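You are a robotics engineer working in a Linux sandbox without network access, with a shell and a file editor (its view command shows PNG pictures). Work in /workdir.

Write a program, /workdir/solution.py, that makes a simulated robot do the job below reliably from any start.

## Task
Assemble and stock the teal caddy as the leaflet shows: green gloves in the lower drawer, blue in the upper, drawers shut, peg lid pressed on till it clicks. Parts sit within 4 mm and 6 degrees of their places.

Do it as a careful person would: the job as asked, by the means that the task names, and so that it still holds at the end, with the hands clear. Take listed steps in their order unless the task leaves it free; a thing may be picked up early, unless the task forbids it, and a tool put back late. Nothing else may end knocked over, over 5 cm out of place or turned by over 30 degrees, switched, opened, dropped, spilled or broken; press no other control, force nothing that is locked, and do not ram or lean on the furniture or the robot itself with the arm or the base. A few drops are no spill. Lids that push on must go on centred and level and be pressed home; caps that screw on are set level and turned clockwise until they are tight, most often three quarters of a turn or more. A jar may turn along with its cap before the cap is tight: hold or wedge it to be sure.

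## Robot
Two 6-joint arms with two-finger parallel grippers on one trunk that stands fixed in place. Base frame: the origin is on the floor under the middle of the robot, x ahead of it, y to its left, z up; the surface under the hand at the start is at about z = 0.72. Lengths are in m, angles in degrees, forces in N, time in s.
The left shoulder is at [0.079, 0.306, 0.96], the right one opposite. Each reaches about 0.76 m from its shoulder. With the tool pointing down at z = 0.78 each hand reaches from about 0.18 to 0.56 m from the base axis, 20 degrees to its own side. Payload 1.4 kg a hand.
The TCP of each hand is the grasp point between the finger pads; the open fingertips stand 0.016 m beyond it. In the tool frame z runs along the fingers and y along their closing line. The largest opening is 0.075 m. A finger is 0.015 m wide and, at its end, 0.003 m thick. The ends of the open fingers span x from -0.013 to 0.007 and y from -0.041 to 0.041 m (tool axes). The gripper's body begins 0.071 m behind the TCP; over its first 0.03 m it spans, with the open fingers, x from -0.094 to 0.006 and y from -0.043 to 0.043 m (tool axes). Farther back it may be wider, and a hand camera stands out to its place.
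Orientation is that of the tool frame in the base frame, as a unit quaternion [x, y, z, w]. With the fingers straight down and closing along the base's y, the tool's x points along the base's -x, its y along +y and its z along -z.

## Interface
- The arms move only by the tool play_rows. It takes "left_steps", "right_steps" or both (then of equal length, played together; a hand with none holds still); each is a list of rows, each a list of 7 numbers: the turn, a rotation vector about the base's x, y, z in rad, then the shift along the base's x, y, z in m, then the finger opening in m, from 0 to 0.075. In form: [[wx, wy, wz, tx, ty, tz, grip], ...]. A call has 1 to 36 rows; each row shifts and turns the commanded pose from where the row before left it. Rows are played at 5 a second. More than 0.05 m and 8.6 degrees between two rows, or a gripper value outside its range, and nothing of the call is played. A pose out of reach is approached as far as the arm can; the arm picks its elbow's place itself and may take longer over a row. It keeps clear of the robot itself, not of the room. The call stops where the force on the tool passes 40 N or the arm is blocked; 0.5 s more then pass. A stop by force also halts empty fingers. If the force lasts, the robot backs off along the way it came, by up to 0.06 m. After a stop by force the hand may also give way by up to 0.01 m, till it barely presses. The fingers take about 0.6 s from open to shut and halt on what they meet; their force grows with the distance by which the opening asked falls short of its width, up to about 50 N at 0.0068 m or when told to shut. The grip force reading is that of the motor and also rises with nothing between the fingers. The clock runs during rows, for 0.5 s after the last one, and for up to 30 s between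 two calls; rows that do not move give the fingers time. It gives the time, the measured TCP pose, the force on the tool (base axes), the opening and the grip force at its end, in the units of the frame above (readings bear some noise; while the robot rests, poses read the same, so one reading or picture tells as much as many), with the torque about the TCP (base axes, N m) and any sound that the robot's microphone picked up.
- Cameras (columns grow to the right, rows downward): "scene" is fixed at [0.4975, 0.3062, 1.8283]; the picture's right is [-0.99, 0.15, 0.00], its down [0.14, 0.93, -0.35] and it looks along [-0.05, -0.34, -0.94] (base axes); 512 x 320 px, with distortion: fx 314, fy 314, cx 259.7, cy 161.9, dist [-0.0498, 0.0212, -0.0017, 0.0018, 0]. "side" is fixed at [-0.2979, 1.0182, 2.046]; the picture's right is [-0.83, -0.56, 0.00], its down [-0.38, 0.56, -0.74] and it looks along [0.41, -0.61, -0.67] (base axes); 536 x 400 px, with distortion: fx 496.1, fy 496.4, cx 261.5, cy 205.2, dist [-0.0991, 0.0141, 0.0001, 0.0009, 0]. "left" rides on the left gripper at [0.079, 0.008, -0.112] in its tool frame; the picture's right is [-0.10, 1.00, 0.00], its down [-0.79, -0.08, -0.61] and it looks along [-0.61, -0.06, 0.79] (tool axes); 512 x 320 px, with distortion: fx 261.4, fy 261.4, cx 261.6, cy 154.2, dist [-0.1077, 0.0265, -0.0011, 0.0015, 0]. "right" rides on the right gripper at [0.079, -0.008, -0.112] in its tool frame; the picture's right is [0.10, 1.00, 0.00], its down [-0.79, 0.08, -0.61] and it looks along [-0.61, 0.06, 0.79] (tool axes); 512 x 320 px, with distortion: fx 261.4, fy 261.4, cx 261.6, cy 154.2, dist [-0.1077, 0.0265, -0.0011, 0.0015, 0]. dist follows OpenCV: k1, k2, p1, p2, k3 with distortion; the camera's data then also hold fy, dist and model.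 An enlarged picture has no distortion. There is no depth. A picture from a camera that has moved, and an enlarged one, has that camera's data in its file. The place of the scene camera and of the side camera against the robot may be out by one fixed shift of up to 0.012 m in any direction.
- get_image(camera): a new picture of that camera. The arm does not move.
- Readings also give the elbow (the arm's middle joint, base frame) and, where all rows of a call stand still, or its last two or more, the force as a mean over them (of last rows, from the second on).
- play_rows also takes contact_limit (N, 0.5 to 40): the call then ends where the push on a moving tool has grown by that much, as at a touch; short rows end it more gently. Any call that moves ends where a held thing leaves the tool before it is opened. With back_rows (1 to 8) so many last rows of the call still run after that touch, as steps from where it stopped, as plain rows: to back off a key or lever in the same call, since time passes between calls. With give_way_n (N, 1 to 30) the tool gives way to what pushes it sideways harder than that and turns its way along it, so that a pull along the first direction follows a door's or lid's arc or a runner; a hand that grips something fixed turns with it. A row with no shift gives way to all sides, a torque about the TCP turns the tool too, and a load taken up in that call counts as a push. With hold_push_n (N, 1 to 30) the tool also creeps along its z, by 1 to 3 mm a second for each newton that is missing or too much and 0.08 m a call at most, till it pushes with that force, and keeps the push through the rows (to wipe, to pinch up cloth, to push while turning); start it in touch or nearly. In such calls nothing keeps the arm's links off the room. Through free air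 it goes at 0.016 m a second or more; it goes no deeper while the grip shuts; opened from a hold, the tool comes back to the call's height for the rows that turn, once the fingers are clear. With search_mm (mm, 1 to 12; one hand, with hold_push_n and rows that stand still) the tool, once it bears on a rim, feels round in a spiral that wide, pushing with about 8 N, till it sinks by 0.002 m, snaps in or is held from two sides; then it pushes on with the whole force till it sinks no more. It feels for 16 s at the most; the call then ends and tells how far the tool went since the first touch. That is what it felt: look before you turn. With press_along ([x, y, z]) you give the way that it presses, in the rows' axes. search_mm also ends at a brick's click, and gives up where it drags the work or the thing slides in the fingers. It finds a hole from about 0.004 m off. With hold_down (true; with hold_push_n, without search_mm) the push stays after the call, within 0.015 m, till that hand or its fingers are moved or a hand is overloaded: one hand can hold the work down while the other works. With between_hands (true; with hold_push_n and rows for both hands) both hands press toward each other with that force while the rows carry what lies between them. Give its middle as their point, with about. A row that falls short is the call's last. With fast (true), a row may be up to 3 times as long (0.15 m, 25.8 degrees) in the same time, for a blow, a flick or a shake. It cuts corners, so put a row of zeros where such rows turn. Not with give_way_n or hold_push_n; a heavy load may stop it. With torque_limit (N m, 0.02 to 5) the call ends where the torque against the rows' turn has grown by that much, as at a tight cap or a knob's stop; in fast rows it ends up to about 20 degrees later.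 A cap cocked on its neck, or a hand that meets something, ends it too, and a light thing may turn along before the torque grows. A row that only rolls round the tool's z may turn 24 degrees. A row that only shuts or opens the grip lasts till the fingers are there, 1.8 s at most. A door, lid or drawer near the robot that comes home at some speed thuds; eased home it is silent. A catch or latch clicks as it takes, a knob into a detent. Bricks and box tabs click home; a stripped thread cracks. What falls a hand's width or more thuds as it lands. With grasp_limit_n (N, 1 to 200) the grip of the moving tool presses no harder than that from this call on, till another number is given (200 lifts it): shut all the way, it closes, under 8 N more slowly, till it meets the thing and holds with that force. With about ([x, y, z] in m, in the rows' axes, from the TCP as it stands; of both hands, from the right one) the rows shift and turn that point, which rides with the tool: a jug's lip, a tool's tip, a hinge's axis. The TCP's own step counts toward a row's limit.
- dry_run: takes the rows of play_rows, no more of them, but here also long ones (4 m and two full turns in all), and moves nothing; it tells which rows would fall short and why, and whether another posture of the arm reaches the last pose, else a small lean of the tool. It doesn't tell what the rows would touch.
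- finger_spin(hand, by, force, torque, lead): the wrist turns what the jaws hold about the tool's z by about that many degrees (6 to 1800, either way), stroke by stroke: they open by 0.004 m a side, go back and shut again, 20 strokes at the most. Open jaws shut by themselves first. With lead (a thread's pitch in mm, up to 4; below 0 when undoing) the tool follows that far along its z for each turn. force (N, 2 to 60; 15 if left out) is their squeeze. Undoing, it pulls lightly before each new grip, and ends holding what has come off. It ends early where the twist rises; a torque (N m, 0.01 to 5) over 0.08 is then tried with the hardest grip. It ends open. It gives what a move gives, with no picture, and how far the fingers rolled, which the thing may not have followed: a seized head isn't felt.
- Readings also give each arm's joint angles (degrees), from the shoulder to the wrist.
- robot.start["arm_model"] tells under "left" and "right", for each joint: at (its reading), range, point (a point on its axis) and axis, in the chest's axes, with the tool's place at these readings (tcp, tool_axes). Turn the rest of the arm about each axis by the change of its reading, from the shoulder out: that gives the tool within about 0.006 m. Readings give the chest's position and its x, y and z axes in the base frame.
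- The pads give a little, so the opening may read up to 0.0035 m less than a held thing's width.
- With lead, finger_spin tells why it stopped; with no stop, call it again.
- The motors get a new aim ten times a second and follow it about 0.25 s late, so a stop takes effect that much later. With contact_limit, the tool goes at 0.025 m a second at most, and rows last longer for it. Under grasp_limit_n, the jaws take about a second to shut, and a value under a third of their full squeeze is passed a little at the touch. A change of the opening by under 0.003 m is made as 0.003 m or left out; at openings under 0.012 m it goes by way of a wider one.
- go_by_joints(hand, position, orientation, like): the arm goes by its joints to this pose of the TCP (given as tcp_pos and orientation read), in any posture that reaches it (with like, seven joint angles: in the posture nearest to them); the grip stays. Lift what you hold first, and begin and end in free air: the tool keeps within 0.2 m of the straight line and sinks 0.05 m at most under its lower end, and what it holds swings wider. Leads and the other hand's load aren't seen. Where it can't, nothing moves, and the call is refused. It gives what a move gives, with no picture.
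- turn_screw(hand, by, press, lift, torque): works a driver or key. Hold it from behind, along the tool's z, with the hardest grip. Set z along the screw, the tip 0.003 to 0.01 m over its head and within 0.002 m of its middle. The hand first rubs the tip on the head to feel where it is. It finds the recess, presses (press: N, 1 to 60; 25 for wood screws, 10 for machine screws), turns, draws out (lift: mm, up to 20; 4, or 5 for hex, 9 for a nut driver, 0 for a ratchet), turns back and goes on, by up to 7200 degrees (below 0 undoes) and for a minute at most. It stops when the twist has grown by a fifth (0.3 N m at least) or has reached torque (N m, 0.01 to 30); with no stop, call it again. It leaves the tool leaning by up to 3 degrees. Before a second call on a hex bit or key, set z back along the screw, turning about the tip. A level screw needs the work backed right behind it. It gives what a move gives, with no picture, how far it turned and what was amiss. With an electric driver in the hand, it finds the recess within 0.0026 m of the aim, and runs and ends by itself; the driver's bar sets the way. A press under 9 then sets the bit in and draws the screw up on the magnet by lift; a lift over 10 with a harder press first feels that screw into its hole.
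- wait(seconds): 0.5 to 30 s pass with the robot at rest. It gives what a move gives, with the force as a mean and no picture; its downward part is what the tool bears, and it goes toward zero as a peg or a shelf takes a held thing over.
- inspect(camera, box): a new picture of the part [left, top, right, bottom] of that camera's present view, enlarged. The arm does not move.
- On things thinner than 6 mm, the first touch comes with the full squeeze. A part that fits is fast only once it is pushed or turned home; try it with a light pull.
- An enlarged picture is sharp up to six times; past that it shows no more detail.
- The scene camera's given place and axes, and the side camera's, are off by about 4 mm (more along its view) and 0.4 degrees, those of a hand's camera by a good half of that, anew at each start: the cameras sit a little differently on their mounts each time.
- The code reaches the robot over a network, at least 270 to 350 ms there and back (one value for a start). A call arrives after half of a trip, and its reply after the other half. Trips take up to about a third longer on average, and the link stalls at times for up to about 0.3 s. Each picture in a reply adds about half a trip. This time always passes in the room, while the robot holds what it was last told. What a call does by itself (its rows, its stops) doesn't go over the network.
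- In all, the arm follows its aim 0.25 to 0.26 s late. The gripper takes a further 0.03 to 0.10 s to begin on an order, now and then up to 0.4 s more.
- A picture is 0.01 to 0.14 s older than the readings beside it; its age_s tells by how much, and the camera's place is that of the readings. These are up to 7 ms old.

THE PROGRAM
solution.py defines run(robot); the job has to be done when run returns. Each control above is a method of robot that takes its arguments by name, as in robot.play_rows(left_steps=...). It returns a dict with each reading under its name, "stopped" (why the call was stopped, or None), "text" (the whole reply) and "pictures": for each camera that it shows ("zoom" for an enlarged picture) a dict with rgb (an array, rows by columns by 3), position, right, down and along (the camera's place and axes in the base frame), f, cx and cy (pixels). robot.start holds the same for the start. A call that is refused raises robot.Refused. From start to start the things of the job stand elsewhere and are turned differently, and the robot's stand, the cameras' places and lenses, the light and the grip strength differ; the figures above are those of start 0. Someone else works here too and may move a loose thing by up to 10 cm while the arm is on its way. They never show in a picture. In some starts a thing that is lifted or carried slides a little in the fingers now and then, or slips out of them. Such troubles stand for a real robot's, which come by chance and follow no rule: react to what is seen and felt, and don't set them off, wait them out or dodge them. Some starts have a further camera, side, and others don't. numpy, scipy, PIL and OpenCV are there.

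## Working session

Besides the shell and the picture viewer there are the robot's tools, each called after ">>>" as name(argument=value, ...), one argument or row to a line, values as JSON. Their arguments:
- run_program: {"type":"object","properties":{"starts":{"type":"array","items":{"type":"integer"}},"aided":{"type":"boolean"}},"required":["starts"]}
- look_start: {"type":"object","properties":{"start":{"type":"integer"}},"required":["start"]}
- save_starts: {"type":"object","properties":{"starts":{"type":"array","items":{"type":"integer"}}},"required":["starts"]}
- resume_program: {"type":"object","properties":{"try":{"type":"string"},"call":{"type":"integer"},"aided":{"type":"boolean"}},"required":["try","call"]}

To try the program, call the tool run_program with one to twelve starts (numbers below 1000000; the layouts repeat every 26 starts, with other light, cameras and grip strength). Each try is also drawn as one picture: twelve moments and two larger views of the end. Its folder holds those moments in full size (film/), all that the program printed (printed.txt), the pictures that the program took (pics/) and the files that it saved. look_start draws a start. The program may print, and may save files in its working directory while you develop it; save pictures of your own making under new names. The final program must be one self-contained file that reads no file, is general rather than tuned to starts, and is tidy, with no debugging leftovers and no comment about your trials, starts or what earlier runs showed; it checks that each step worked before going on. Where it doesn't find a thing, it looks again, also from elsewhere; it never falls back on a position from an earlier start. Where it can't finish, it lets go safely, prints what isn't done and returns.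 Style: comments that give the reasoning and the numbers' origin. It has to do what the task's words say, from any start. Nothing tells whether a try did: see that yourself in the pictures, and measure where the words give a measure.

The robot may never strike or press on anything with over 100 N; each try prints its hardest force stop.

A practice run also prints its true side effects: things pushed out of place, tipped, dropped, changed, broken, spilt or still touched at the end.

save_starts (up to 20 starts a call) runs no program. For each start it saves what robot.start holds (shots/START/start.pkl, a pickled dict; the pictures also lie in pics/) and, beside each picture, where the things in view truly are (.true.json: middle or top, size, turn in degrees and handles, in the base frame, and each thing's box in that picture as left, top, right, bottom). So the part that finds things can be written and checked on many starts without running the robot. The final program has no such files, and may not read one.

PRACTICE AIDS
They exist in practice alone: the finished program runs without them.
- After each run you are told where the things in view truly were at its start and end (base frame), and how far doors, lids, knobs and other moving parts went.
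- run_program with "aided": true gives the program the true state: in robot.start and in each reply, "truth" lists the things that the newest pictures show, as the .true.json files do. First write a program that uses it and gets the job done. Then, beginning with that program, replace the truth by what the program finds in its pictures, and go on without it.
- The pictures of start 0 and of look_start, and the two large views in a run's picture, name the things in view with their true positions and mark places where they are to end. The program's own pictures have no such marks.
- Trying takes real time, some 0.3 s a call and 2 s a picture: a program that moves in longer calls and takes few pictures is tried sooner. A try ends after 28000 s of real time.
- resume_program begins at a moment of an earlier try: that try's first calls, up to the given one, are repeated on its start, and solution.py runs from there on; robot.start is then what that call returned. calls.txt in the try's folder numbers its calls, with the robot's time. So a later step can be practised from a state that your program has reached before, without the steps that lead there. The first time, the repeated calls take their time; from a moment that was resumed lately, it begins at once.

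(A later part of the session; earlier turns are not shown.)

```bash
cd /workdir && cat src/bench.py
```

```text
# ---------------------------------------------------------------- finding things and handling them

class Trouble(Exception):
    """Something did not go as planned; another attempt may mend it."""


class Thing(Node):
    def __init__(self, kind):
        super().__init__(np.eye(4), None, SHAPES[kind], 0.003 if kind == 'tray' else 0.0005)
        self.kind, self.holder = kind, None
        self.low, self.high = self.corners().min(0), self.corners().max(0)
        self.round = YAWS.get(kind) == [0]

    def slack(self, mm=30, degrees=20):
        """Doubt about a thing: one on the tray stays level and at its height, and a round one has no turn to tell."""
        rise, tilt = (0.15, 0.07) if self.parent is None else (mm, degrees)
        return spreads([mm, mm, rise], [tilt, tilt, 0.01 if self.round else degrees])

    def skin(self):
        return skin(self.solids, 0.004)


def mosaic(tiles):
    """One picture from enlarged parts of the same view."""
    f = tiles[0]['f']
    spans = [(np.array([[0, 0], t['rgb'].shape[1::-1]]) - (t['cx'], t['cy'])) * f / t['f'] for t in tiles]
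    low, high = np.min(spans, (0, 1)), np.max(spans, (0, 1))
    rgb = np.zeros(np.r_[(high - low)[::-1], 3].astype(int), np.uint8)
    for tile, span in zip(tiles, spans):
        M = np.c_[np.eye(2) * f / tile['f'], span[0] - low]
        cv2.warpAffine(np.asarray(tile['rgb'], np.uint8), M, rgb.shape[1::-1], rgb, cv2.INTER_LINEAR, cv2.BORDER_TRANSPARENT)
    return dict(rgb=rgb, f=f, cx=-low[0], cy=-low[1])


def grid(T, x, y):
    """Places 4 mm apart, up to x and y mm from the middle of T."""
    return apply(T, np.array(np.meshgrid(np.arange(-x, x, 4), np.arange(-y, y, 4), [0])).reshape(3, -1).T / 1000)


# What lies on the tray, coloured and large things first, with the turns (degrees) in which each looks different.
YAWS = dict(caddy=range(0, 360, 4), green=range(-90, 90, 9), blue=range(-90, 90, 9), red=range(-90, 90, 10),
            tape=[0], pink=[0], yellow=[0], purple=[0], brown=[0],
            drawer=range(-90, 90, 6), lid=range(-90, 90, 6), long=range(-88, 90, 4), short=range(-90, 90, 9))
COUNTS, PLATES = dict(drawer=2, short=3), ('long', 'short')
# Right sightings are 0.6 to 0.9 alike.
ALIKE = 0.48


class Bench:
    """The tray with what stands on it, and the two arms that work there."""

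    def __init__(self, robot):
        self.robot, self.belief = robot, Belief()
        self.overhead = self.belief.add(Node(camera_pose(robot.start['pictures']['scene'])), spreads(8, 0.4))
        self.arms = [Arm(robot, self.belief, hand) for hand in ('left', 'right')]
        self.tray = self.new('tray')
        self.tray.local = pose(None, (0.55, 0, TRAY_Z))
        self.things, self.missing = [], [self.new(kind) for kind in YAWS for _ in range(COUNTS.get(kind, 1))]
        self.caddy = self.missing[0]
        self.watcher = None

    def new(self, kind):
        thing = Thing(kind)
        return self.belief.add(thing, thing.slack())

    def scene(self):
        return [self.tray] + self.things + [arm.tool for arm in self.arms]

    def standing(self):
        return [t for t in self.things if all(t is not arm.held for arm in self.arms)]

    def loose(self):
        """What stands on the tray itself."""
        return [t for t in self.things if t.parent is None and t.kind in YAWS]

    def relief(self, *without):
        return Relief([self.tray] + [t for t in self.standing() if t not in without and t.parent not in without], self.tray)

    # ---- looking from above

    def sightings(self, picture, thing):
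        """Where on the free part of the tray a thing might stand, each turned to fit best."""
        poses = candidates(picture, thing, [self.tray], self.vacant(grid(self.tray.world(), 185, 385)), [turn(z=yaw) for yaw in YAWS[thing.kind]])
        found = []
        # Only its small handle tells a drawer's front from its back.
        for T in poses + [T @ turn(z=180) for T in poses if thing.kind == 'drawer']:
            best = Sighting(picture, thing, T, self.scene())
            for degrees in (3, -3, 1.2, -1.2) * (not thing.round):
                while best.likeness > ALIKE / 2:
                    other = Sighting(picture, thing, turned(best.pose, degrees), self.scene())
                    if other.strength <= best.strength:
                        break
                    best = other
            found.append(best)
        return found

    def adopt(self, thing, T):
        """The camera's error is nearly the same for a thing and for the tray under it."""
        thing.parent = None
        self.belief.put(thing, inv(self.tray.world()) @ T, self.tray, thing.slack(3, 1.5))
        self.belief.rehang(thing, None)
        self.missing.remove(thing)
        self.things.append(thing)
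        if thing.kind in PLATES and thing.holder is None:
            holder = thing.holder = self.new(thing.kind + '_holder')
            self.belief.put(holder, np.eye(4), thing, spreads([1, 0.3, 0.1], 0.3))
            self.belief.rehang(holder, None)
            self.things.append(holder)

    def vacant(self, places):
        """Those of the places on which nothing stands."""
        for t in self.loose():
            X = apply(inv(t.world()), places)
            places = places[~((X > t.low - 0.008) & (X < t.high + 0.008))[:, :2].all(1)]
        return places

    def find_tray(self):
        self.use()
        for _ in range(3):
            self.view = Picture(self.robot.get_image(camera='scene')['pictures']['scene'], self.overhead)
            saved, fits = self.belief.save(), []
            for T in candidates(self.view, self.tray, [], grid(pose(None, (0.55, 0, TRAY_Z)), 200, 300), [turn(z=yaw) for yaw in range(-30, 31, 2)]):
                self.belief.put(self.tray, T, None, self.tray.slack())
                fits.append((support(self.belief.fit([self.view], [self.tray], self.scene(), (6, 4, 3))[self.tray]), self.belief.save()))
                self.belief.restore(saved)
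            score, state = max(fits, key=lambda fit: fit[0], default=(0, None))
            if score > SEEN:
                return self.belief.restore(state)
        raise Trouble('the parts tray is not seen')

    def overview(self):
        """The tray from the scene camera, in tiles enlarged three times: about a pixel a millimetre."""
        self.use()
        uv = self.view.project(apply(self.tray.world(), list(itertools.product((-0.2, 0.2), (-0.4, 0.4), (0, 0.1)))))
        low, high, size = np.maximum(uv.min(0), 0), np.minimum(uv.max(0), self.view.size), self.view.size // 3
        corners = [np.linspace(min(a, b - s), b - s, math.ceil((b - a) / (0.93 * s))) for a, b, s in zip(low, high, size)]
        boxes = [np.r_[corner, corner + size].astype(int).tolist() for corner in itertools.product(*corners)]
        picture = Picture(mosaic([self.robot.inspect(camera='scene', box=b)['pictures']['zoom'] for b in boxes]), self.overhead)
        picture.detail = detail(picture.rgb)
        return picture

    def lose(self, thing):
        self.things.remove(thing)
        self.missing.append(thing)

    def survey(self):
        """Checks that everything is where it is believed to be, and searches the tray for what is not."""
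        picture = self.overview()
        self.belief.register([picture], [self.tray], self.scene())
        sightings = {thing: Sighting(picture, thing, thing.world(), self.scene()) for thing in self.standing() if thing.kind in YAWS}
        for thing in self.loose():
            if sightings[thing].likeness < ALIKE or apart(sightings[thing].pose, thing.world())[0] > 7:
                note('lost', thing.kind, sightings[thing].likeness, apart(sightings[thing].pose, thing.world())[0])  #dev
                self.lose(thing)
        for thing, sighting in sightings.items():
            if thing not in self.missing and thing.parent not in self.missing:
                sighting.claim()
        # A drawer's wall looks like a divider, so large things come first, and the sighting that explains the most.
        for kinds in set(YAWS) - set(PLATES), YAWS, YAWS:
            found = [s for thing in {t.kind: t for t in self.missing if t.kind in kinds}.values() for s in self.sightings(picture, thing)]
            while found:
                best = max(found, key=Sighting.weigh)
                found.remove(best)
                thing = next((t for t in self.missing if t.kind == best.thing.kind), None)
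                if thing and best.likeness > ALIKE and len(self.vacant(best.pose[None, :3, 3])):
                    self.adopt(thing, best.pose)
                    best.claim()
                    note('found', thing.kind, best.likeness, thing.world()[:2, 3] * 1000, heading(best.pose))  #dev
                elif best.likeness > 0.25:  #dev
                    note('left', best.thing.kind, best.likeness, best.strength)  #dev
        show(self, picture, 'survey')  #dev

    # ---- looking with a hand's camera

    def glance(self, arm, *wanted):
        """Fits the fingers, then what stands, then what is held. The wanted things may have moved a little."""
        belief, arms, pictures, scene, held = self.belief, [arm], [arm.picture()], self.scene(), arm.held
        hits = belief.register(pictures, [arm.tool], scene)
        if self.watcher not in (None, arm) and wanted and wanted[0].parent:
            part = wanted[0]
            arms.append(self.watcher)
            pictures.append(self.watcher.picture(apply(part.world(), list(itertools.product(
                *zip(part.low - (0.03, 0.03, 0.05), part.high + (0.03, 0.03, 0.015)))))))
        free = [t for t in wanted if t is not held]
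        for thing in free:
            belief.loosen(thing, thing.slack(1.5, 1))
        hits.update(belief.register(pictures, self.standing(), scene))
        for thing in free:
            belief.reconsider(hits, [(thing, thing.slack(8, 5))], pictures, [thing], scene)
        belief.reconsider(hits, [(a.joints, a.DOUBT / 2) for a in arms], pictures, self.standing(), scene)
        if held and (len(pictures) > 1 or held.kind not in PLATES):
            # The pads fix a held thing across their faces; along them it may have slid or swung.
            belief.loosen(held, spreads([3, 0.1, 3], [0.1, 5, 0.1]), inv(held.local))
            hits.update(belief.register(pictures, [held], scene))
            belief.reconsider(hits, [(held, spreads([8, 0.5, 8], [1, 10, 1]), inv(held.local))], pictures, [held], scene)
        show(self, pictures, arm.hand, hits)  #dev
        return hits

    def look(self, arm, *wanted):
        """A glance that raises Trouble if a wanted thing isn't where it should show."""
        hits = self.glance(arm, *wanted)
        for thing in wanted:
            if len(hits.get(thing, [])) >= TELLING and support(hits[thing]) < SEEN:
                raise Trouble(f'the {thing.kind} is not where it was')

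    def views(self, arm, part, T, hiding=(), mark=lambda view, way: 1):
        """Poses of the hand from which its camera shows the part at pose T, best first, and the function that rates them."""
        scene = [Node(T, None, part.solids), *hiding] + [t for t in self.standing() if t is not part]
        points = apply(T, np.random.default_rng(0).permutation(part.skin())[:100])

        def merit(view):
            eye = apply(view, arm.mount[:3, 3])
            distances = np.linalg.norm(points - eye, axis=1)
            rays = (points - eye) / distances[:, None]
            return min(np.mean(cast(eye, rays, scene)[3] == 0), mark(view, rays.mean(0))) - 0.5 * (distances.mean() - 0.34)

        # At a tilt of 68 degrees less its elevation the camera has the part in view below the fingers.
        views = np.array([pose(None, points.mean(0)) @ turn(z=azimuth) @ turn(y=elevation) @ shift(-distance, 0, 0) @ turn(y=-elevation)
                          @ aim(0, 68 - elevation) @ pose(None, -arm.mount[:3, 3]) for azimuth in range(-90, 91, 10)
                          for elevation in (24, 30, 36, 44, 52, 62) for distance in (340, 400, 460, 530)])
        views = views[arm.ease(views) > 0.3]
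        return sorted(views[self.relief().rise(views, self.body(arm), 14) < -0.02], key=merit, reverse=True), merit

    def watch(self, worker, part, T, tools):
        """A hand's camera can't tell a held part's depth, so the other hand is set to see it from the side, near pose T."""
        arm = self.arms[worker is self.arms[0]]
        bones = np.vstack([worker.bones(tool) for tool in tools])

        def mark(view, way):
            gap = np.linalg.norm(arm.bones(view)[:, None] - bones, axis=2).min()
            # Hands and links are up to 0.11 m thick; a view 30 degrees off the worker's own is good enough.
            return min((gap - 0.12) / 0.05, 2 * abs(way @ tools[-1][:3, 1]))

        views, merit = self.views(arm, part, T, [Node(tools[-1], None, hand_shape(0.01) + worker.back)], mark)
        if not views or merit(views[0]) < 0.15:
            note('NO WATCHER')  #dev
            return self.use(worker)
        if self.watcher is not arm or merit(arm.tool.world()) < merit(views[0]) - 0.15:
            self.use(arm)
            self.travel(arm, views[0])
            self.look(arm)
        self.watcher = arm
        note('watch', merit(arm.tool.world()), merit(views[0]), arm.tool.world()[:3, 3] * 1000)  #dev

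    def calibrate(self, arm):
        """A few looks at the tray from well above it teach the belief the arm's errors."""
        self.use(arm)
        for x, y, z, azimuth, tilt in (-110, 180, 230, 0, 5), (-90, 130, 200, -35, 20), (-60, 200, 190, 20, 30), (-110, 90, 190, 0, 12):
            spot = pose(None, self.tray.world()[:3, 3]) @ shift(x, arm.side * y, z)
            views = [shift(-back, 0, 0) @ spot @ aim(arm.side * azimuth, tilt + back / 4) for back in range(0, 121, 20)]
            with contextlib.suppress(Trouble):
                self.travel(arm, views[np.argmax(np.minimum(arm.ease(views), 0.7))])
            self.look(arm)

    # ---- moving

    def use(self, *arms):
        """Arms that aren't needed wait beside the trunk, out of the way and out of the scene camera's view."""
        for arm in self.arms:
            if arm not in arms and not arm.parked:
                self.travel(arm, pose(None, (0.2, arm.side * 0.45, 0.96)) @ aim(arm.side * 45, 10))
                arm.parked, self.watcher = True, None

    def body(self, arm):
        """Points all over the hand and what it holds, in the tool's frame."""
        points = arm.skin(max(arm.grip, arm.opening))
        return np.vstack([points, apply(arm.held.local, arm.held.skin())]) if arm.held else points

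    def route(self, arm, goal):
        """Poses that pass over everything, along the arc that the joints describe or, where that is better, inside it."""
        start, relief, body = arm.tool.world(), self.relief(), self.body(arm)
        a, b = arm.chain.inverse([start, goal])[0]
        shares = np.linspace(0, 1, 3 + int(np.abs(b - a).max() / 0.03))
        arc = [start] + [arm.chain.forward(a + (b - a) * s) for s in shares[1:-1]] + [goal]
        routes = []
        for gap, inward in itertools.product((14, 7), (0, 25, 50, 90)):
            poses = [shift(-inward * math.sin(math.pi * s), 0, 0) @ T for s, T in zip(shares, arc)]
            rises = np.maximum(relief.rise(poses, body, gap) + 0.008, 0)
            rises = np.max([rises, np.r_[rises[1:], 0], np.r_[0, rises[:-1]]], 0)
            rises = np.minimum(np.maximum.accumulate(rises), np.maximum.accumulate(rises[::-1])[::-1])
            poses = [shift(0, 0, 1000 * rise) @ T for rise, T in zip(rises, poses)]
            # The smaller gap is only for where the arm can't rise high enough for the larger one.
            routes.append((rises.max() + inward / 4000 + 0.15 * (gap < 14) + 2 * max(0.05 - arm.ease(poses).min(), 0), poses))
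        return min(routes, key=lambda route: route[0])[1]

    def travel(self, arm, goal):
        """Up, across and down."""
        start, poses = arm.tool.world(), self.route(arm, goal)
        note('  route top', 1000 * max(T[2, 3] for T in poses), 'ease', arm.ease(poses).min())  #dev
        # Each corner is named twice, so that the lagging arm doesn't cut it.
        up, down = line(start, poses[0], 14), line(poses[-1], goal, 12)
        self.go(arm, *up, *poses[:-1:3], poses[-1], poses[-1], *down, pace=34)

    def go(self, arm, *goals, **options):
        if max(apart(arm.tool.world(), T)[0] for T in goals) > 0.3 or len(goals) > 1:
            stopped = arm.move(*goals, **options)
            if stopped:
                raise Trouble(f'the {arm.hand} arm was stopped: {stopped}')

    def seize(self, arm, part, grasp, width):
        """Comes down on a part in steps, looking at each, and shuts the fingers on it."""
        arm.grip = approach_opening(width)
        self.travel(arm, shift(0, 0, 45) @ part.world() @ grasp)
        self.look(arm, part)
        self.go(arm, shift(0, 0, 20) @ part.world() @ grasp, pace=7)
        self.look(arm, part)
        self.go(arm, part.world() @ grasp, pace=5)
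        arm.settle(part.world() @ grasp, 1.8)
        arm.set_grip(0, grasp_limit_n=SQUEEZE.get(part.kind, 200))
        arm.width = width
        if not arm.is_holding():
            raise Trouble(f'the fingers shut to {1000 * arm.opening:.1f} mm on the {part.kind}')

    def pick(self, arm, part, grasp, width):
        self.seize(arm, part, grasp, width)
        arm.held, arm.source = part, part.world()
        # The pads centre and square the part; along their faces it lies as the hand happened to meet it.
        slack = twist_between(part.world() @ grasp, arm.tool.world()) * (1, 0, 1, 0, 1, 0)
        self.belief.put(part, inv(nudged(grasp, slack)), arm.tool, spreads([2, 0.3, 2], [0.5, 2, 0.5]), grasp)

    def let_go(self, arm, parent):
        part, arm.held = arm.held, None
        self.belief.rehang(part, parent)
        self.belief.loosen(part, spreads(1.5, 1.5))
        arm.release()

    def slide(self, place):
        """Pulls the caddy over the tray by its middle wall. It is turned at that end of the way where it is to stand askew."""
        caddy = self.caddy
        square, askew = sorted((caddy.world(), place), key=lambda T: abs(heading(T)))
        legs = [pose(square[:3, :3], askew[:3, 3]), place]
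        _, _, grasp, width, arm = max(((*Choice(arm, caddy, self.relief()).best([legs], [0], self.relief(caddy)), arm)
                                       for arm in self.arms if not arm.held), key=lambda option: option[0])
        if grasp is None:
            raise Trouble('neither arm can slide the caddy')
        note('slide', arm.hand, caddy.world()[:2, 3] * 1000, heading(caddy.world()), 'to', place[:2, 3] * 1000, heading(place), 'at', grasp[0, 3] * 1000, 'tilt', math.degrees(math.acos(-grasp[2, 2])))  #dev
        self.use(arm)
        self.seize(arm, caddy, grasp, width)
        for leg in legs:
            for _ in range(3):
                mm, degrees = apart(caddy.world(), leg)
                if mm < 3.5 and degrees < 1.2:
                    break
                hold = inv(caddy.world()) @ arm.tool.world()
                arm.haul(leg @ hold)
                moved = arm.tool.world() @ inv(hold)
                self.belief.put(caddy, pose(None, (*moved[:2, 3], TRAY_Z)) @ turn(z=heading(moved)), None, caddy.slack(4, 2))
                self.look(arm, caddy)
                note('  caddy', tw(leg, caddy.world()), 'guess', tw(caddy.world(), moved), true_of('caddy'))  #dev
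        arm.release()
        self.go(arm, shift(0, 0, 35) @ arm.tool.world(), pace=6)
        self.look(arm, caddy)
        note('slid', tw(place, caddy.world()), true_of('caddy'))  #dev


# Things that may give in a grip are held with this many newtons; all others with the full squeeze.
SQUEEZE = dict(green=20, blue=20, red=20, purple=20, yellow=25, tape=25, pink=30, brown=30)
```

```bash
cd /workdir && cat src/job.py
```

```text
# ---------------------------------------------------------------- the ways to fit a part

class Fitting:
    """Brings a part to its seat. Offsets are poses of the part in the seat's frame."""

    LEAD = np.eye(4)
    # How far (mm, degrees) a part may be seen to sit from its seat along and about each axis.
    LEEWAY = [7, 7, 5, 8, 8, 180]

    def __init__(self, bench, step, arm, part, grasp, width, seat, offsets):
        self.bench, self.step, self.arm, self.part, self.grasp, self.width = bench, step, arm, part, grasp, width
        self.seat, self.offsets, self.last = seat, offsets, offsets[-1]

    @staticmethod
    def ways(step):
        """The ways to end the step, each as a cost, a turn of the seat, and the offsets that the hand has to reach."""
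        turns = range(0, 360, 10) if YAWS[step.kind] == [0] else (0, 180)
        return [(0.3 * (yaw != 0), turn(z=yaw), [shift(0, 0, 70), np.eye(4)]) for yaw in turns]

    def carry_out(self):
        bench, arm, part = self.bench, self.arm, self.part
        arm.heard = ''
        bench.use(arm, bench.watcher)
        poses = [bench.caddy.world() @ self.seat @ T for T in (self.last, shift(0, 0, 70) @ self.offsets[0], *self.offsets[:2])]
        bench.watch(arm, part, poses[-1], [T @ self.grasp for T in [shift(0, 0, 60) @ part.world()] + poses])
        if not arm.held:
            bench.pick(arm, part, self.grasp, self.width)
        try:
            self.insert()
        except Trouble:
            self.withdraw()
            raise
        bench.let_go(arm, bench.caddy)
        self.leave()
        self.check()

    def tool(self, offset):
        return self.bench.caddy.world() @ self.seat @ offset @ inv(self.part.local)

    def offset(self):
        return inv(self.bench.caddy.world() @ self.seat) @ self.part.world()

    def error(self, offset):
        """The part's shift (mm) and turn (degrees) from this offset, at the end that leads."""
        return twist_between(offset @ self.LEAD, self.offset() @ self.LEAD) * np.repeat([1000, 180 / math.pi], 3)

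    def see(self):
        self.bench.look(self.arm, self.part, self.bench.caddy)
        note('  at', self.error(np.eye(4)), 'in hand', tw(np.eye(4), self.part.local @ self.grasp), true_of(self.part))  #dev

    def go(self, *offsets, pace=3, free=False):
        self.bench.go(self.arm, *map(self.tool, offsets), pace=pace, free=free)

    def arrive(self, offset):
        self.bench.travel(self.arm, self.tool(offset))
        self.see()

    def steer(self, offset, within):
        """Goes to an offset in free air and looks, till the part is within these errors of it."""
        for _ in range(4):
            self.go(offset, pace=4, free=True)
            self.see()
            if (np.abs(self.error(offset)) < within).all():
                break

    def clear_height(self):
        """How far over its seat the part is above all that stands round it (mm)."""
        seat = self.bench.caddy.world() @ self.seat
        return 1000 * self.bench.relief().rise([seat], self.part.skin(), 7)[0]

    def insert(self):
        top, last = self.clear_height(), 1000 * self.last[2, 3]
        self.arrive(shift(0, 0, max(top, last) + 18))
        self.steer(shift(0, 0, max(top, last + 5)), [1.5, 1.5, 5, 2, 2, 180])
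        if top > last + 25:
            self.go(shift(0, 0, last + 10), pace=5, free=True)
            self.see()
        self.go(shift(0, 0, last - 1.5))
        self.see()
        if self.error(self.last)[2] > 5:
            raise Trouble('the part rests on something above its place')

    def withdraw(self):
        """Frees the part, so that the hand can rise with it."""

    def leave(self):
        self.bench.go(self.arm, shift(0, 0, 35) @ self.arm.tool.world(), pace=6)

    def is_seen(self):
        """Looks for the part at its seat; where it is hidden or doesn't fit, also from two better places."""
        bench, arm, part, views = self.bench, self.arm, self.part, None
        for k in 0, 6, None:
            bench.belief.put(part, self.seat, bench.caddy, spreads(1, 1))
            hits = bench.glance(arm, part, bench.caddy).get(part, [])
            note('check', self.step.name, self.error(np.eye(4)), f'{support(hits):.2f}/{len(hits)}', true_of(part))  #dev
            if len(hits) >= TELLING and support(hits) > SEEN:
                return True
            if k is not None:
                bench.use(arm)
                views = views or bench.views(arm, part, bench.caddy.world() @ self.seat)[0]
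                bench.travel(arm, views[k % len(views)])
        return False

    def sits_right(self):
        return (np.abs(self.error(np.eye(4))) < self.LEEWAY).all()

    def check(self):
        """A part that isn't seen is searched for on the tray next; one that sits badly is taken up again."""
        if not self.is_seen():
            self.bench.lose(self.part)
            raise Trouble('the part is not seen in its place')
        if not self.sits_right():
            raise Trouble('the part does not sit right')


class Gloves(Fitting):
    """The hand is wider than the tower, so it lets the bundle go as low as it gets. Anywhere on the drawer's floor will do."""

    LEEWAY = [20, 20, 10, 15, 15, 180]

    @staticmethod
    def ways(step):
        return [(0.1 * (yaw != 0) + h / 30, turn(z=yaw), [shift(0, 0, 110 - 1000 * step.seat[2, 3]), shift(0, 0, h)])
                for yaw in (0, 180) for h in range(0, 73, 4)]


class Plate(Fitting):
    """A divider has 1 mm of play each way. Its far corner goes in first and finds the far wall by touch."""

    LEEWAY = [3.5, 3, 3, 6, 4, 4]

    @staticmethod
    def ways(step):
        """At full stretch the long one is leant toward the robot, set as deep as its play allows, and left to slide down."""
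        near, _, ribs = step.heights
        leans = [(0, 0)] + [(4, ribs - 14), (7, ribs - 8)] * (step.kind == 'long')
        return [(0.3 * (lean > 0) + lean / 15, np.eye(4), [shift(x, 0, z) @ turn(x=-lean) for x, z in ((-8, near + 20), (0, ribs), (0, last))])
                for lean, last in leans]

    def at(self, along, across, height, pitch=0.0):
        half = 1000 * self.part.high[0]
        return shift(along - half, across, height) @ pose(self.last[:3, :3]) @ turn(y=pitch) @ shift(half, 0, 0)

    def feet(self):
        """The two lower corners in the seat's frame (mm)."""
        return 1000 * apply(self.offset(), [(self.part.low[0], 0, 0), (self.part.high[0], 0, 0)])

    def sink(self, height, pitch, below):
        """Goes down to this height; while the plate stays on a wall or rib, rubs it round till it drops in."""
        self.go(self.at(1, 0, height, pitch), pace=2.5)
        for radius in 1.5, 2.5, 3.5, None:
            self.see()
            if self.feet()[:, 2].max() < below:
                return np.abs(self.feet()[:, 1]).max() < 3
            if radius:
                note('  rub', radius)  #dev
                turns = np.arange(17) * math.pi / 4
                self.go(*[self.at(0.5 + 0.6 * radius * math.sin(a / 2), radius * math.sin(a), height, pitch) for a in turns], pace=5)
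        return False

    def insert(self):
        near, far, ribs = self.step.heights
        last = 1000 * self.last[2, 3]
        # The far corner has to be 4 mm under the far wall's top while the near one is 4 mm over the near wall's.
        pitch = max(1.5, math.degrees((near + 8 - far) / (2000 * self.part.high[0])))
        self.arrive(self.at(-9, 0, near + 20))
        for _ in range(3):
            self.steer(self.at(-5, 0, near + 4, pitch), [2.5, 1, 2.5, 1, 1, 0.8])
            self.go(self.at(1.5, 0, near + 3, pitch), self.at(1.5, 0, near - 2, min(pitch, 3)), pace=2)
            if self.sink(ribs - 8, 0.5, ribs - 4) and self.sink(last - 2.5, 0, last + 3.5):
                return
            self.go(self.at(0, 0, near + 6), pace=4)
        raise Trouble('the divider does not go into its slots')

    def withdraw(self):
        near = self.step.heights[0]
        if self.arm.is_holding() and self.feet()[:, 2].min() < near + 10:
            self.go(self.at(0, 0, near + 6), self.at(-9, 0, near + 20), pace=4)


class Drawer(Fitting):
    """A drawer has 2 mm of play to each side, and the lower one 2.5 mm in height: too little to aim at.

    So it comes askew and its right corner goes in first, clear of wall and rail. Then floor and wall guide it.
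    """

    LEAD, LEEWAY = shift(73, 0, 0), [3, 3.5, 3, 4, 4, 4]
    # This far out the middle of its nose is at the tower's mouth. Askew by so many degrees, its corner is 6.5 mm farther on.
    MOUTH, SKEW = -147, 8
    # The part of the tray that it sweeps, in the caddy's frame.
    LANE = Solid([(x, y, z) for x, y in ((-75, 25), (-75, 136), (-232, 114), (-232, 5)) for z in (0, 3)], WHITE)

    @classmethod
    def at(cls, x, y, height, skew=0.0, pitch=0.0):
        return shift(x, y, height) @ cls.LEAD @ turn(z=skew) @ turn(y=pitch) @ inv(cls.LEAD)

    @classmethod
    def ways(cls, step):
        return [(0, np.eye(4), [cls.at(cls.MOUTH + x, y, height, cls.SKEW, 1.5) for x, y, height in ((-16, 10, 30), (-12, 10, 3), (1, -4, 0))]
                 + [np.eye(4)])]

    def is_in(self):
        x, y, z = self.error(np.eye(4))[:3]
        return x > self.MOUTH + 9 and abs(y) < 6 and abs(z) < 8

    def enter(self):
        """The soft arm is led 3 mm past the floor and the wall, which takes about half a newton."""
        lift, rest = self.step.heights
        skewed = lambda x, y, height, pitch=1.5: self.at(self.MOUTH + x, y, height, self.SKEW, pitch)
        self.arrive(skewed(-18, 10, lift + 20, 4))
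        for _ in range(3):
            self.steer(skewed(-12, 10, lift), [3, 2.5, 3, 1, 1.5, 1.5])
            self.go(skewed(1.5, 10, lift), pace=3, free=True)
            self.see()
            if self.error(skewed(0, 10, lift))[0] < -2:
                self.go(skewed(3, 10, lift), pace=3)
            self.go(skewed(1.5, 10, rest), skewed(1.5, -5, rest), self.at(self.MOUTH + 14, -4, rest, self.SKEW / 2, 1),
                    self.at(self.MOUTH + 30, -1, 0, 0, 0.5), pace=2.5)
            self.see()
            if self.is_in():
                return
            self.go(skewed(-14, 0, lift), pace=4)
        raise Trouble('the drawer does not go into the tower')

    def insert(self):
        if not self.is_in():
            self.enter()
        for x in -60, -10, 1, 2.5:
            if self.error(np.eye(4))[0] < min(x, -1.2):
                self.go(self.at(x, 0, 0.6), pace=5)
                self.see()

    def withdraw(self):
        if self.arm.is_holding() and self.MOUTH - 10 < self.error(np.eye(4))[0] and abs(self.error(np.eye(4))[1:3]).max() < 15:
            self.go(self.at(self.MOUTH - 14, 0, 0.8), pace=5)

    def leave(self):
        back = self.bench.caddy.world()[:3, :3] @ (-15, 0, 25)
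        self.bench.go(self.arm, shift(*back) @ self.arm.tool.world(), pace=5)


class Lid(Fitting):
    @staticmethod
    def ways(step):
        return [(0.3 * (yaw != 0), turn(z=yaw), [shift(0, 0, 50), shift(0, 0, 10), np.eye(4)]) for yaw in (0, 180)]

    def insert(self):
        self.arrive(shift(0, 0, 28))
        self.steer(shift(0, 0, 10), [0.8, 0.8, 3, 0.8, 0.8, 0.6])
        self.go(shift(0, 0, -3), pace=2)
        self.see()
        for force in 17, 22, 27:
            self.arm.press(np.array([0, 0, -force]))
            if 'snap' in self.arm.heard:
                return
        raise Trouble('the lid does not click')

    def check(self):
        """The click tells more than a picture, and a lid that has clicked must not be pulled at."""
        if 'snap' in self.arm.heard:
            return self.bench.belief.put(self.part, self.seat, self.bench.caddy, spreads(0.5, 0.3))
        super().check()
        raise Trouble('the lid has not clicked')


# ---------------------------------------------------------------- the leaflet

class Step:
    def __init__(self, name, kind, seat, fitting=Fitting, heights=()):
        self.name, self.kind, self.seat, self.fitting, self.heights = name, kind, seat, fitting, heights


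# Seats are in the caddy's frame. A divider's heights over its seat: the near wall, the far wall, the highest ribs.
# A drawer's: as its corner goes in, and as it moves over to the wall (the upper one has to get onto the rail).
STEPS = [
    Step('the long divider', 'long', shift(0, -51, 3) @ turn(z=90), Plate, (56.4, 101.5, 45.6)),
    Step('the back divider', 'short', shift(37, -51, 3), Plate, (58, 58.6, 34)),
    Step('the front right divider', 'short', shift(-37, -77, 3), Plate, (36.3, 58, 28)),
    Step('the front left divider', 'short', shift(-37, -25, 3), Plate, (36.3, 58, 28)),
    Step('the lower drawer', 'drawer', shift(-0.7, 77.5, 3), Drawer, (7, -3)),
    Step('the green gloves', 'green', shift(-1, 77.5, 6), Gloves),
    Step('the upper drawer', 'drawer', shift(-0.7, 77.5, 52.7), Drawer, (7, 4.5)),
    Step('the blue gloves', 'blue', shift(-1, 77.5, 55.7), Gloves),
    Step('the peg lid', 'lid', shift(0, 77.5, 100), Lid),
    Step('the tape roll', 'tape', shift(0, 77.5, 107.6)),
    Step('the purple gauze roll', 'purple', shift(-37, -103, 3)),
    Step('the yellow tub', 'yellow', shift(-37, -51, 3)),
    Step('the brown bottle', 'brown', shift(-37, 1, 3)),
    Step('the red carton', 'red', shift(37, -90, 3)),
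    Step('the pink bottle', 'pink', shift(37, -12, 3))]

# The arms work best with the caddy here. For a drawer it is farther off, or the hand's camera would meet the trunk.
HANDY = dict(long=(0.565, -0.03), short=(0.565, -0.03), drawer=(0.585, -0.03))
ATTEMPTS = 6


class Job(Bench):
    def __init__(self, robot):
        super().__init__(robot)
        self.done, self.fitting, self.origin = {}, None, None

    def unfitted(self):
        return [t for t in self.things if all(t is not fitting.part for fitting in self.done.values())]

    def plan(self, step):
        """The best part, arm, grasp and way for a step, as their worth and a fitting."""
        ways, relief = step.fitting.ways(step), self.relief()
        poses = [[self.caddy.world() @ step.seat @ S @ offset for offset in offsets] for _, S, offsets in ways]
        best = (-9.0, None)
        parts = [t for t in self.unfitted() if t.kind == step.kind]
        # A part that is held, or sits badly in the caddy, has to come first.
        for part, arm in itertools.product([t for t in parts if t.parent] or parts, [a for a in self.arms if a.held] or self.arms):
            value, way, grasp, width = Choice(arm, part, relief).best(poses, [way[0] for way in ways], relief)
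            if value > best[0]:
                best = (value, step.fitting(self, step, arm, part, grasp, width, step.seat @ ways[way][1], ways[way][2]))
        return best

    def worth_at(self, place, step):
        """The worth of the best plan for a step, if the caddy stood at this place."""
        here, self.caddy.local = self.caddy.local, place
        value = self.plan(step)[0]
        self.caddy.local = here
        return value

    def places(self, solids, yaws, spots):
        """Of these spots and turns, those to which the caddy can be slid without these solids touching anything."""
        relief, here = self.relief(self.caddy), self.caddy.world()
        spots = [T for T in spots if self.is_free(relief, [pose(None, (here[:3, 3] + T[:3, 3]) / 2)], solids[:1], 0)[0]]
        found = []
        for yaw in yaws:
            poses = [T @ turn(z=yaw) for T in spots]
            free = np.flatnonzero(self.is_free(relief, poses, solids, 4))
            spots, found = [spots[i] for i in free], found + [poses[i] for i in free]
        return found

    @staticmethod
    def is_free(relief, poses, solids, gap):
        """For each pose, whether nothing stands on the tray within this gap of the solids' foot."""
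        points = skin(solids, 0.004)
        return relief.rise(poses, points[points[:, 2] < 0.001] + (0, 0, 0.002 + gap / 1000), gap) < 0

    def arrange(self, step):
        """Slides the caddy as near to its handy place as it may go, with a free lane before the tower.

        Only a divider may call for another place. The long one stands across the arm, so that the hand can't
        lean out to it unless the caddy is turned.
        """
        floor, here = SHAPES['caddy'][1], self.caddy.world()
        # The caddy may end 50 mm from where it stood.
        spots = [pose(None, X) for X in grid(pose(None, self.origin), 44, 44) if np.linalg.norm(X - self.origin) < 0.0435]
        place = min(self.places([floor, Drawer.LANE], [0], spots), default=here,
                    key=lambda T: np.linalg.norm((T[:2, 3] - HANDY[step.kind]) * (2, 1)))
        near = (np.abs(here[:2, 3] - place[:2, 3]) < (0.012, 0.02)).all() and abs(heading(here)) < 3
        if near and (step.kind in PLATES or self.is_free(self.relief(self.caddy), [here], [Drawer.LANE], 0)[0]):
            place = here
        if step.kind in PLATES and self.worth_at(place, step) < 0.55:
            others = self.places([floor], range(0, -25, -2) if step.kind == 'long' else [0], spots)
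            # The wrist is about 0.17 m behind the divider's middle; what counts is its distance from the shoulder.
            others.sort(key=lambda T: np.linalg.norm(apply(T @ step.seat, (-0.17, 0, 0))[:2] - self.arms[1].chain.point[0, :2]))
            place = max([place, here] + others[:10], key=lambda T: self.worth_at(T, step) + 0.15 * (T is here))
        if place is not here:
            self.slide(place)

    def recover(self):
        """Notes what has slipped, gets both hands clear and looks at the whole tray afresh."""
        for arm in self.arms:
            if arm.held:
                arm.set_grip(0)
                if not arm.is_holding():
                    self.lose(arm.held)
                    arm.held = None
            if not arm.held and not arm.parked:
                arm.set_grip(max(arm.opening + 0.007, 0.02))
        before = self.caddy.world()[:3, 3]
        self.survey()
        if self.caddy in self.missing:
            raise Trouble('the caddy is not seen')
        self.origin = self.origin + self.caddy.world()[:3, 3] - before

    def attempt(self, step, last):
        """One try at a step, after the fitting that failed last, if any."""
        if last and (last.part in self.missing or last.part.parent is self.caddy):
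            # What slipped and isn't on the tray may have gone into its place.
            if last.part in self.missing:
                self.missing.remove(last.part)
                self.things.append(last.part)
            with contextlib.suppress(Trouble):
                last.check()
                return last
        if step.kind in HANDY and all(t.parent is not self.caddy for t in self.unfitted()):
            self.arrange(step)
        value, self.fitting = self.plan(step)
        if self.fitting is None:
            raise Trouble('the part is not seen, or neither arm can bring it to its place')
        tell_plan(value, self.fitting)  #dev
        self.fitting.carry_out()
        return self.fitting

    def carry_out(self, step):
        self.fitting = None
        for count in range(1, ATTEMPTS + 1):
            try:
                if count > 1:
                    self.recover()
                self.done[step] = self.attempt(step, self.fitting)
                return
            except Trouble as trouble:
                print(f'Attempt {count} at {step.name}: {trouble}.')
                note('TROUBLE', trouble)  #dev
                checkpoint(self, 'trouble')  #dev
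        raise Trouble(f'{step.name} could not be fitted')

    def begin(self):
        self.find_tray()
        for _ in range(3):
            if self.missing:
                self.survey()
        for arm in self.arms:
            self.calibrate(arm)
        self.origin = self.caddy.world()[:3, 3]

    def review(self):
        """Later steps may have shaken a drawer open."""
        for step, fitting in list(self.done.items()):
            if step.kind == 'drawer' and fitting.is_seen() and not fitting.sits_right():
                del self.done[step]
                self.carry_out(step)

    def finish(self):
        """Sets down what is still held where it was taken from, and takes both hands away."""
        for arm in self.arms:
            if arm.held:
                goal = arm.source @ inv(arm.held.local)
                with contextlib.suppress(Trouble):
                    self.use(arm)
                    self.travel(arm, shift(0, 0, 25) @ goal)
                    self.go(arm, goal, pace=3)
                self.let_go(arm, None)
        for _ in range(2):
            with contextlib.suppress(Trouble):
                self.use()


def run(robot):
    job = Job(robot)
    try:
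        job.begin()
        for step in STEPS:
            job.carry_out(step)
        job.review()
    except Trouble as trouble:
        print(f'Giving up, since {trouble}. Not done:', ', '.join(step.name for step in STEPS if step not in job.done))
    finally:
        job.finish()
```

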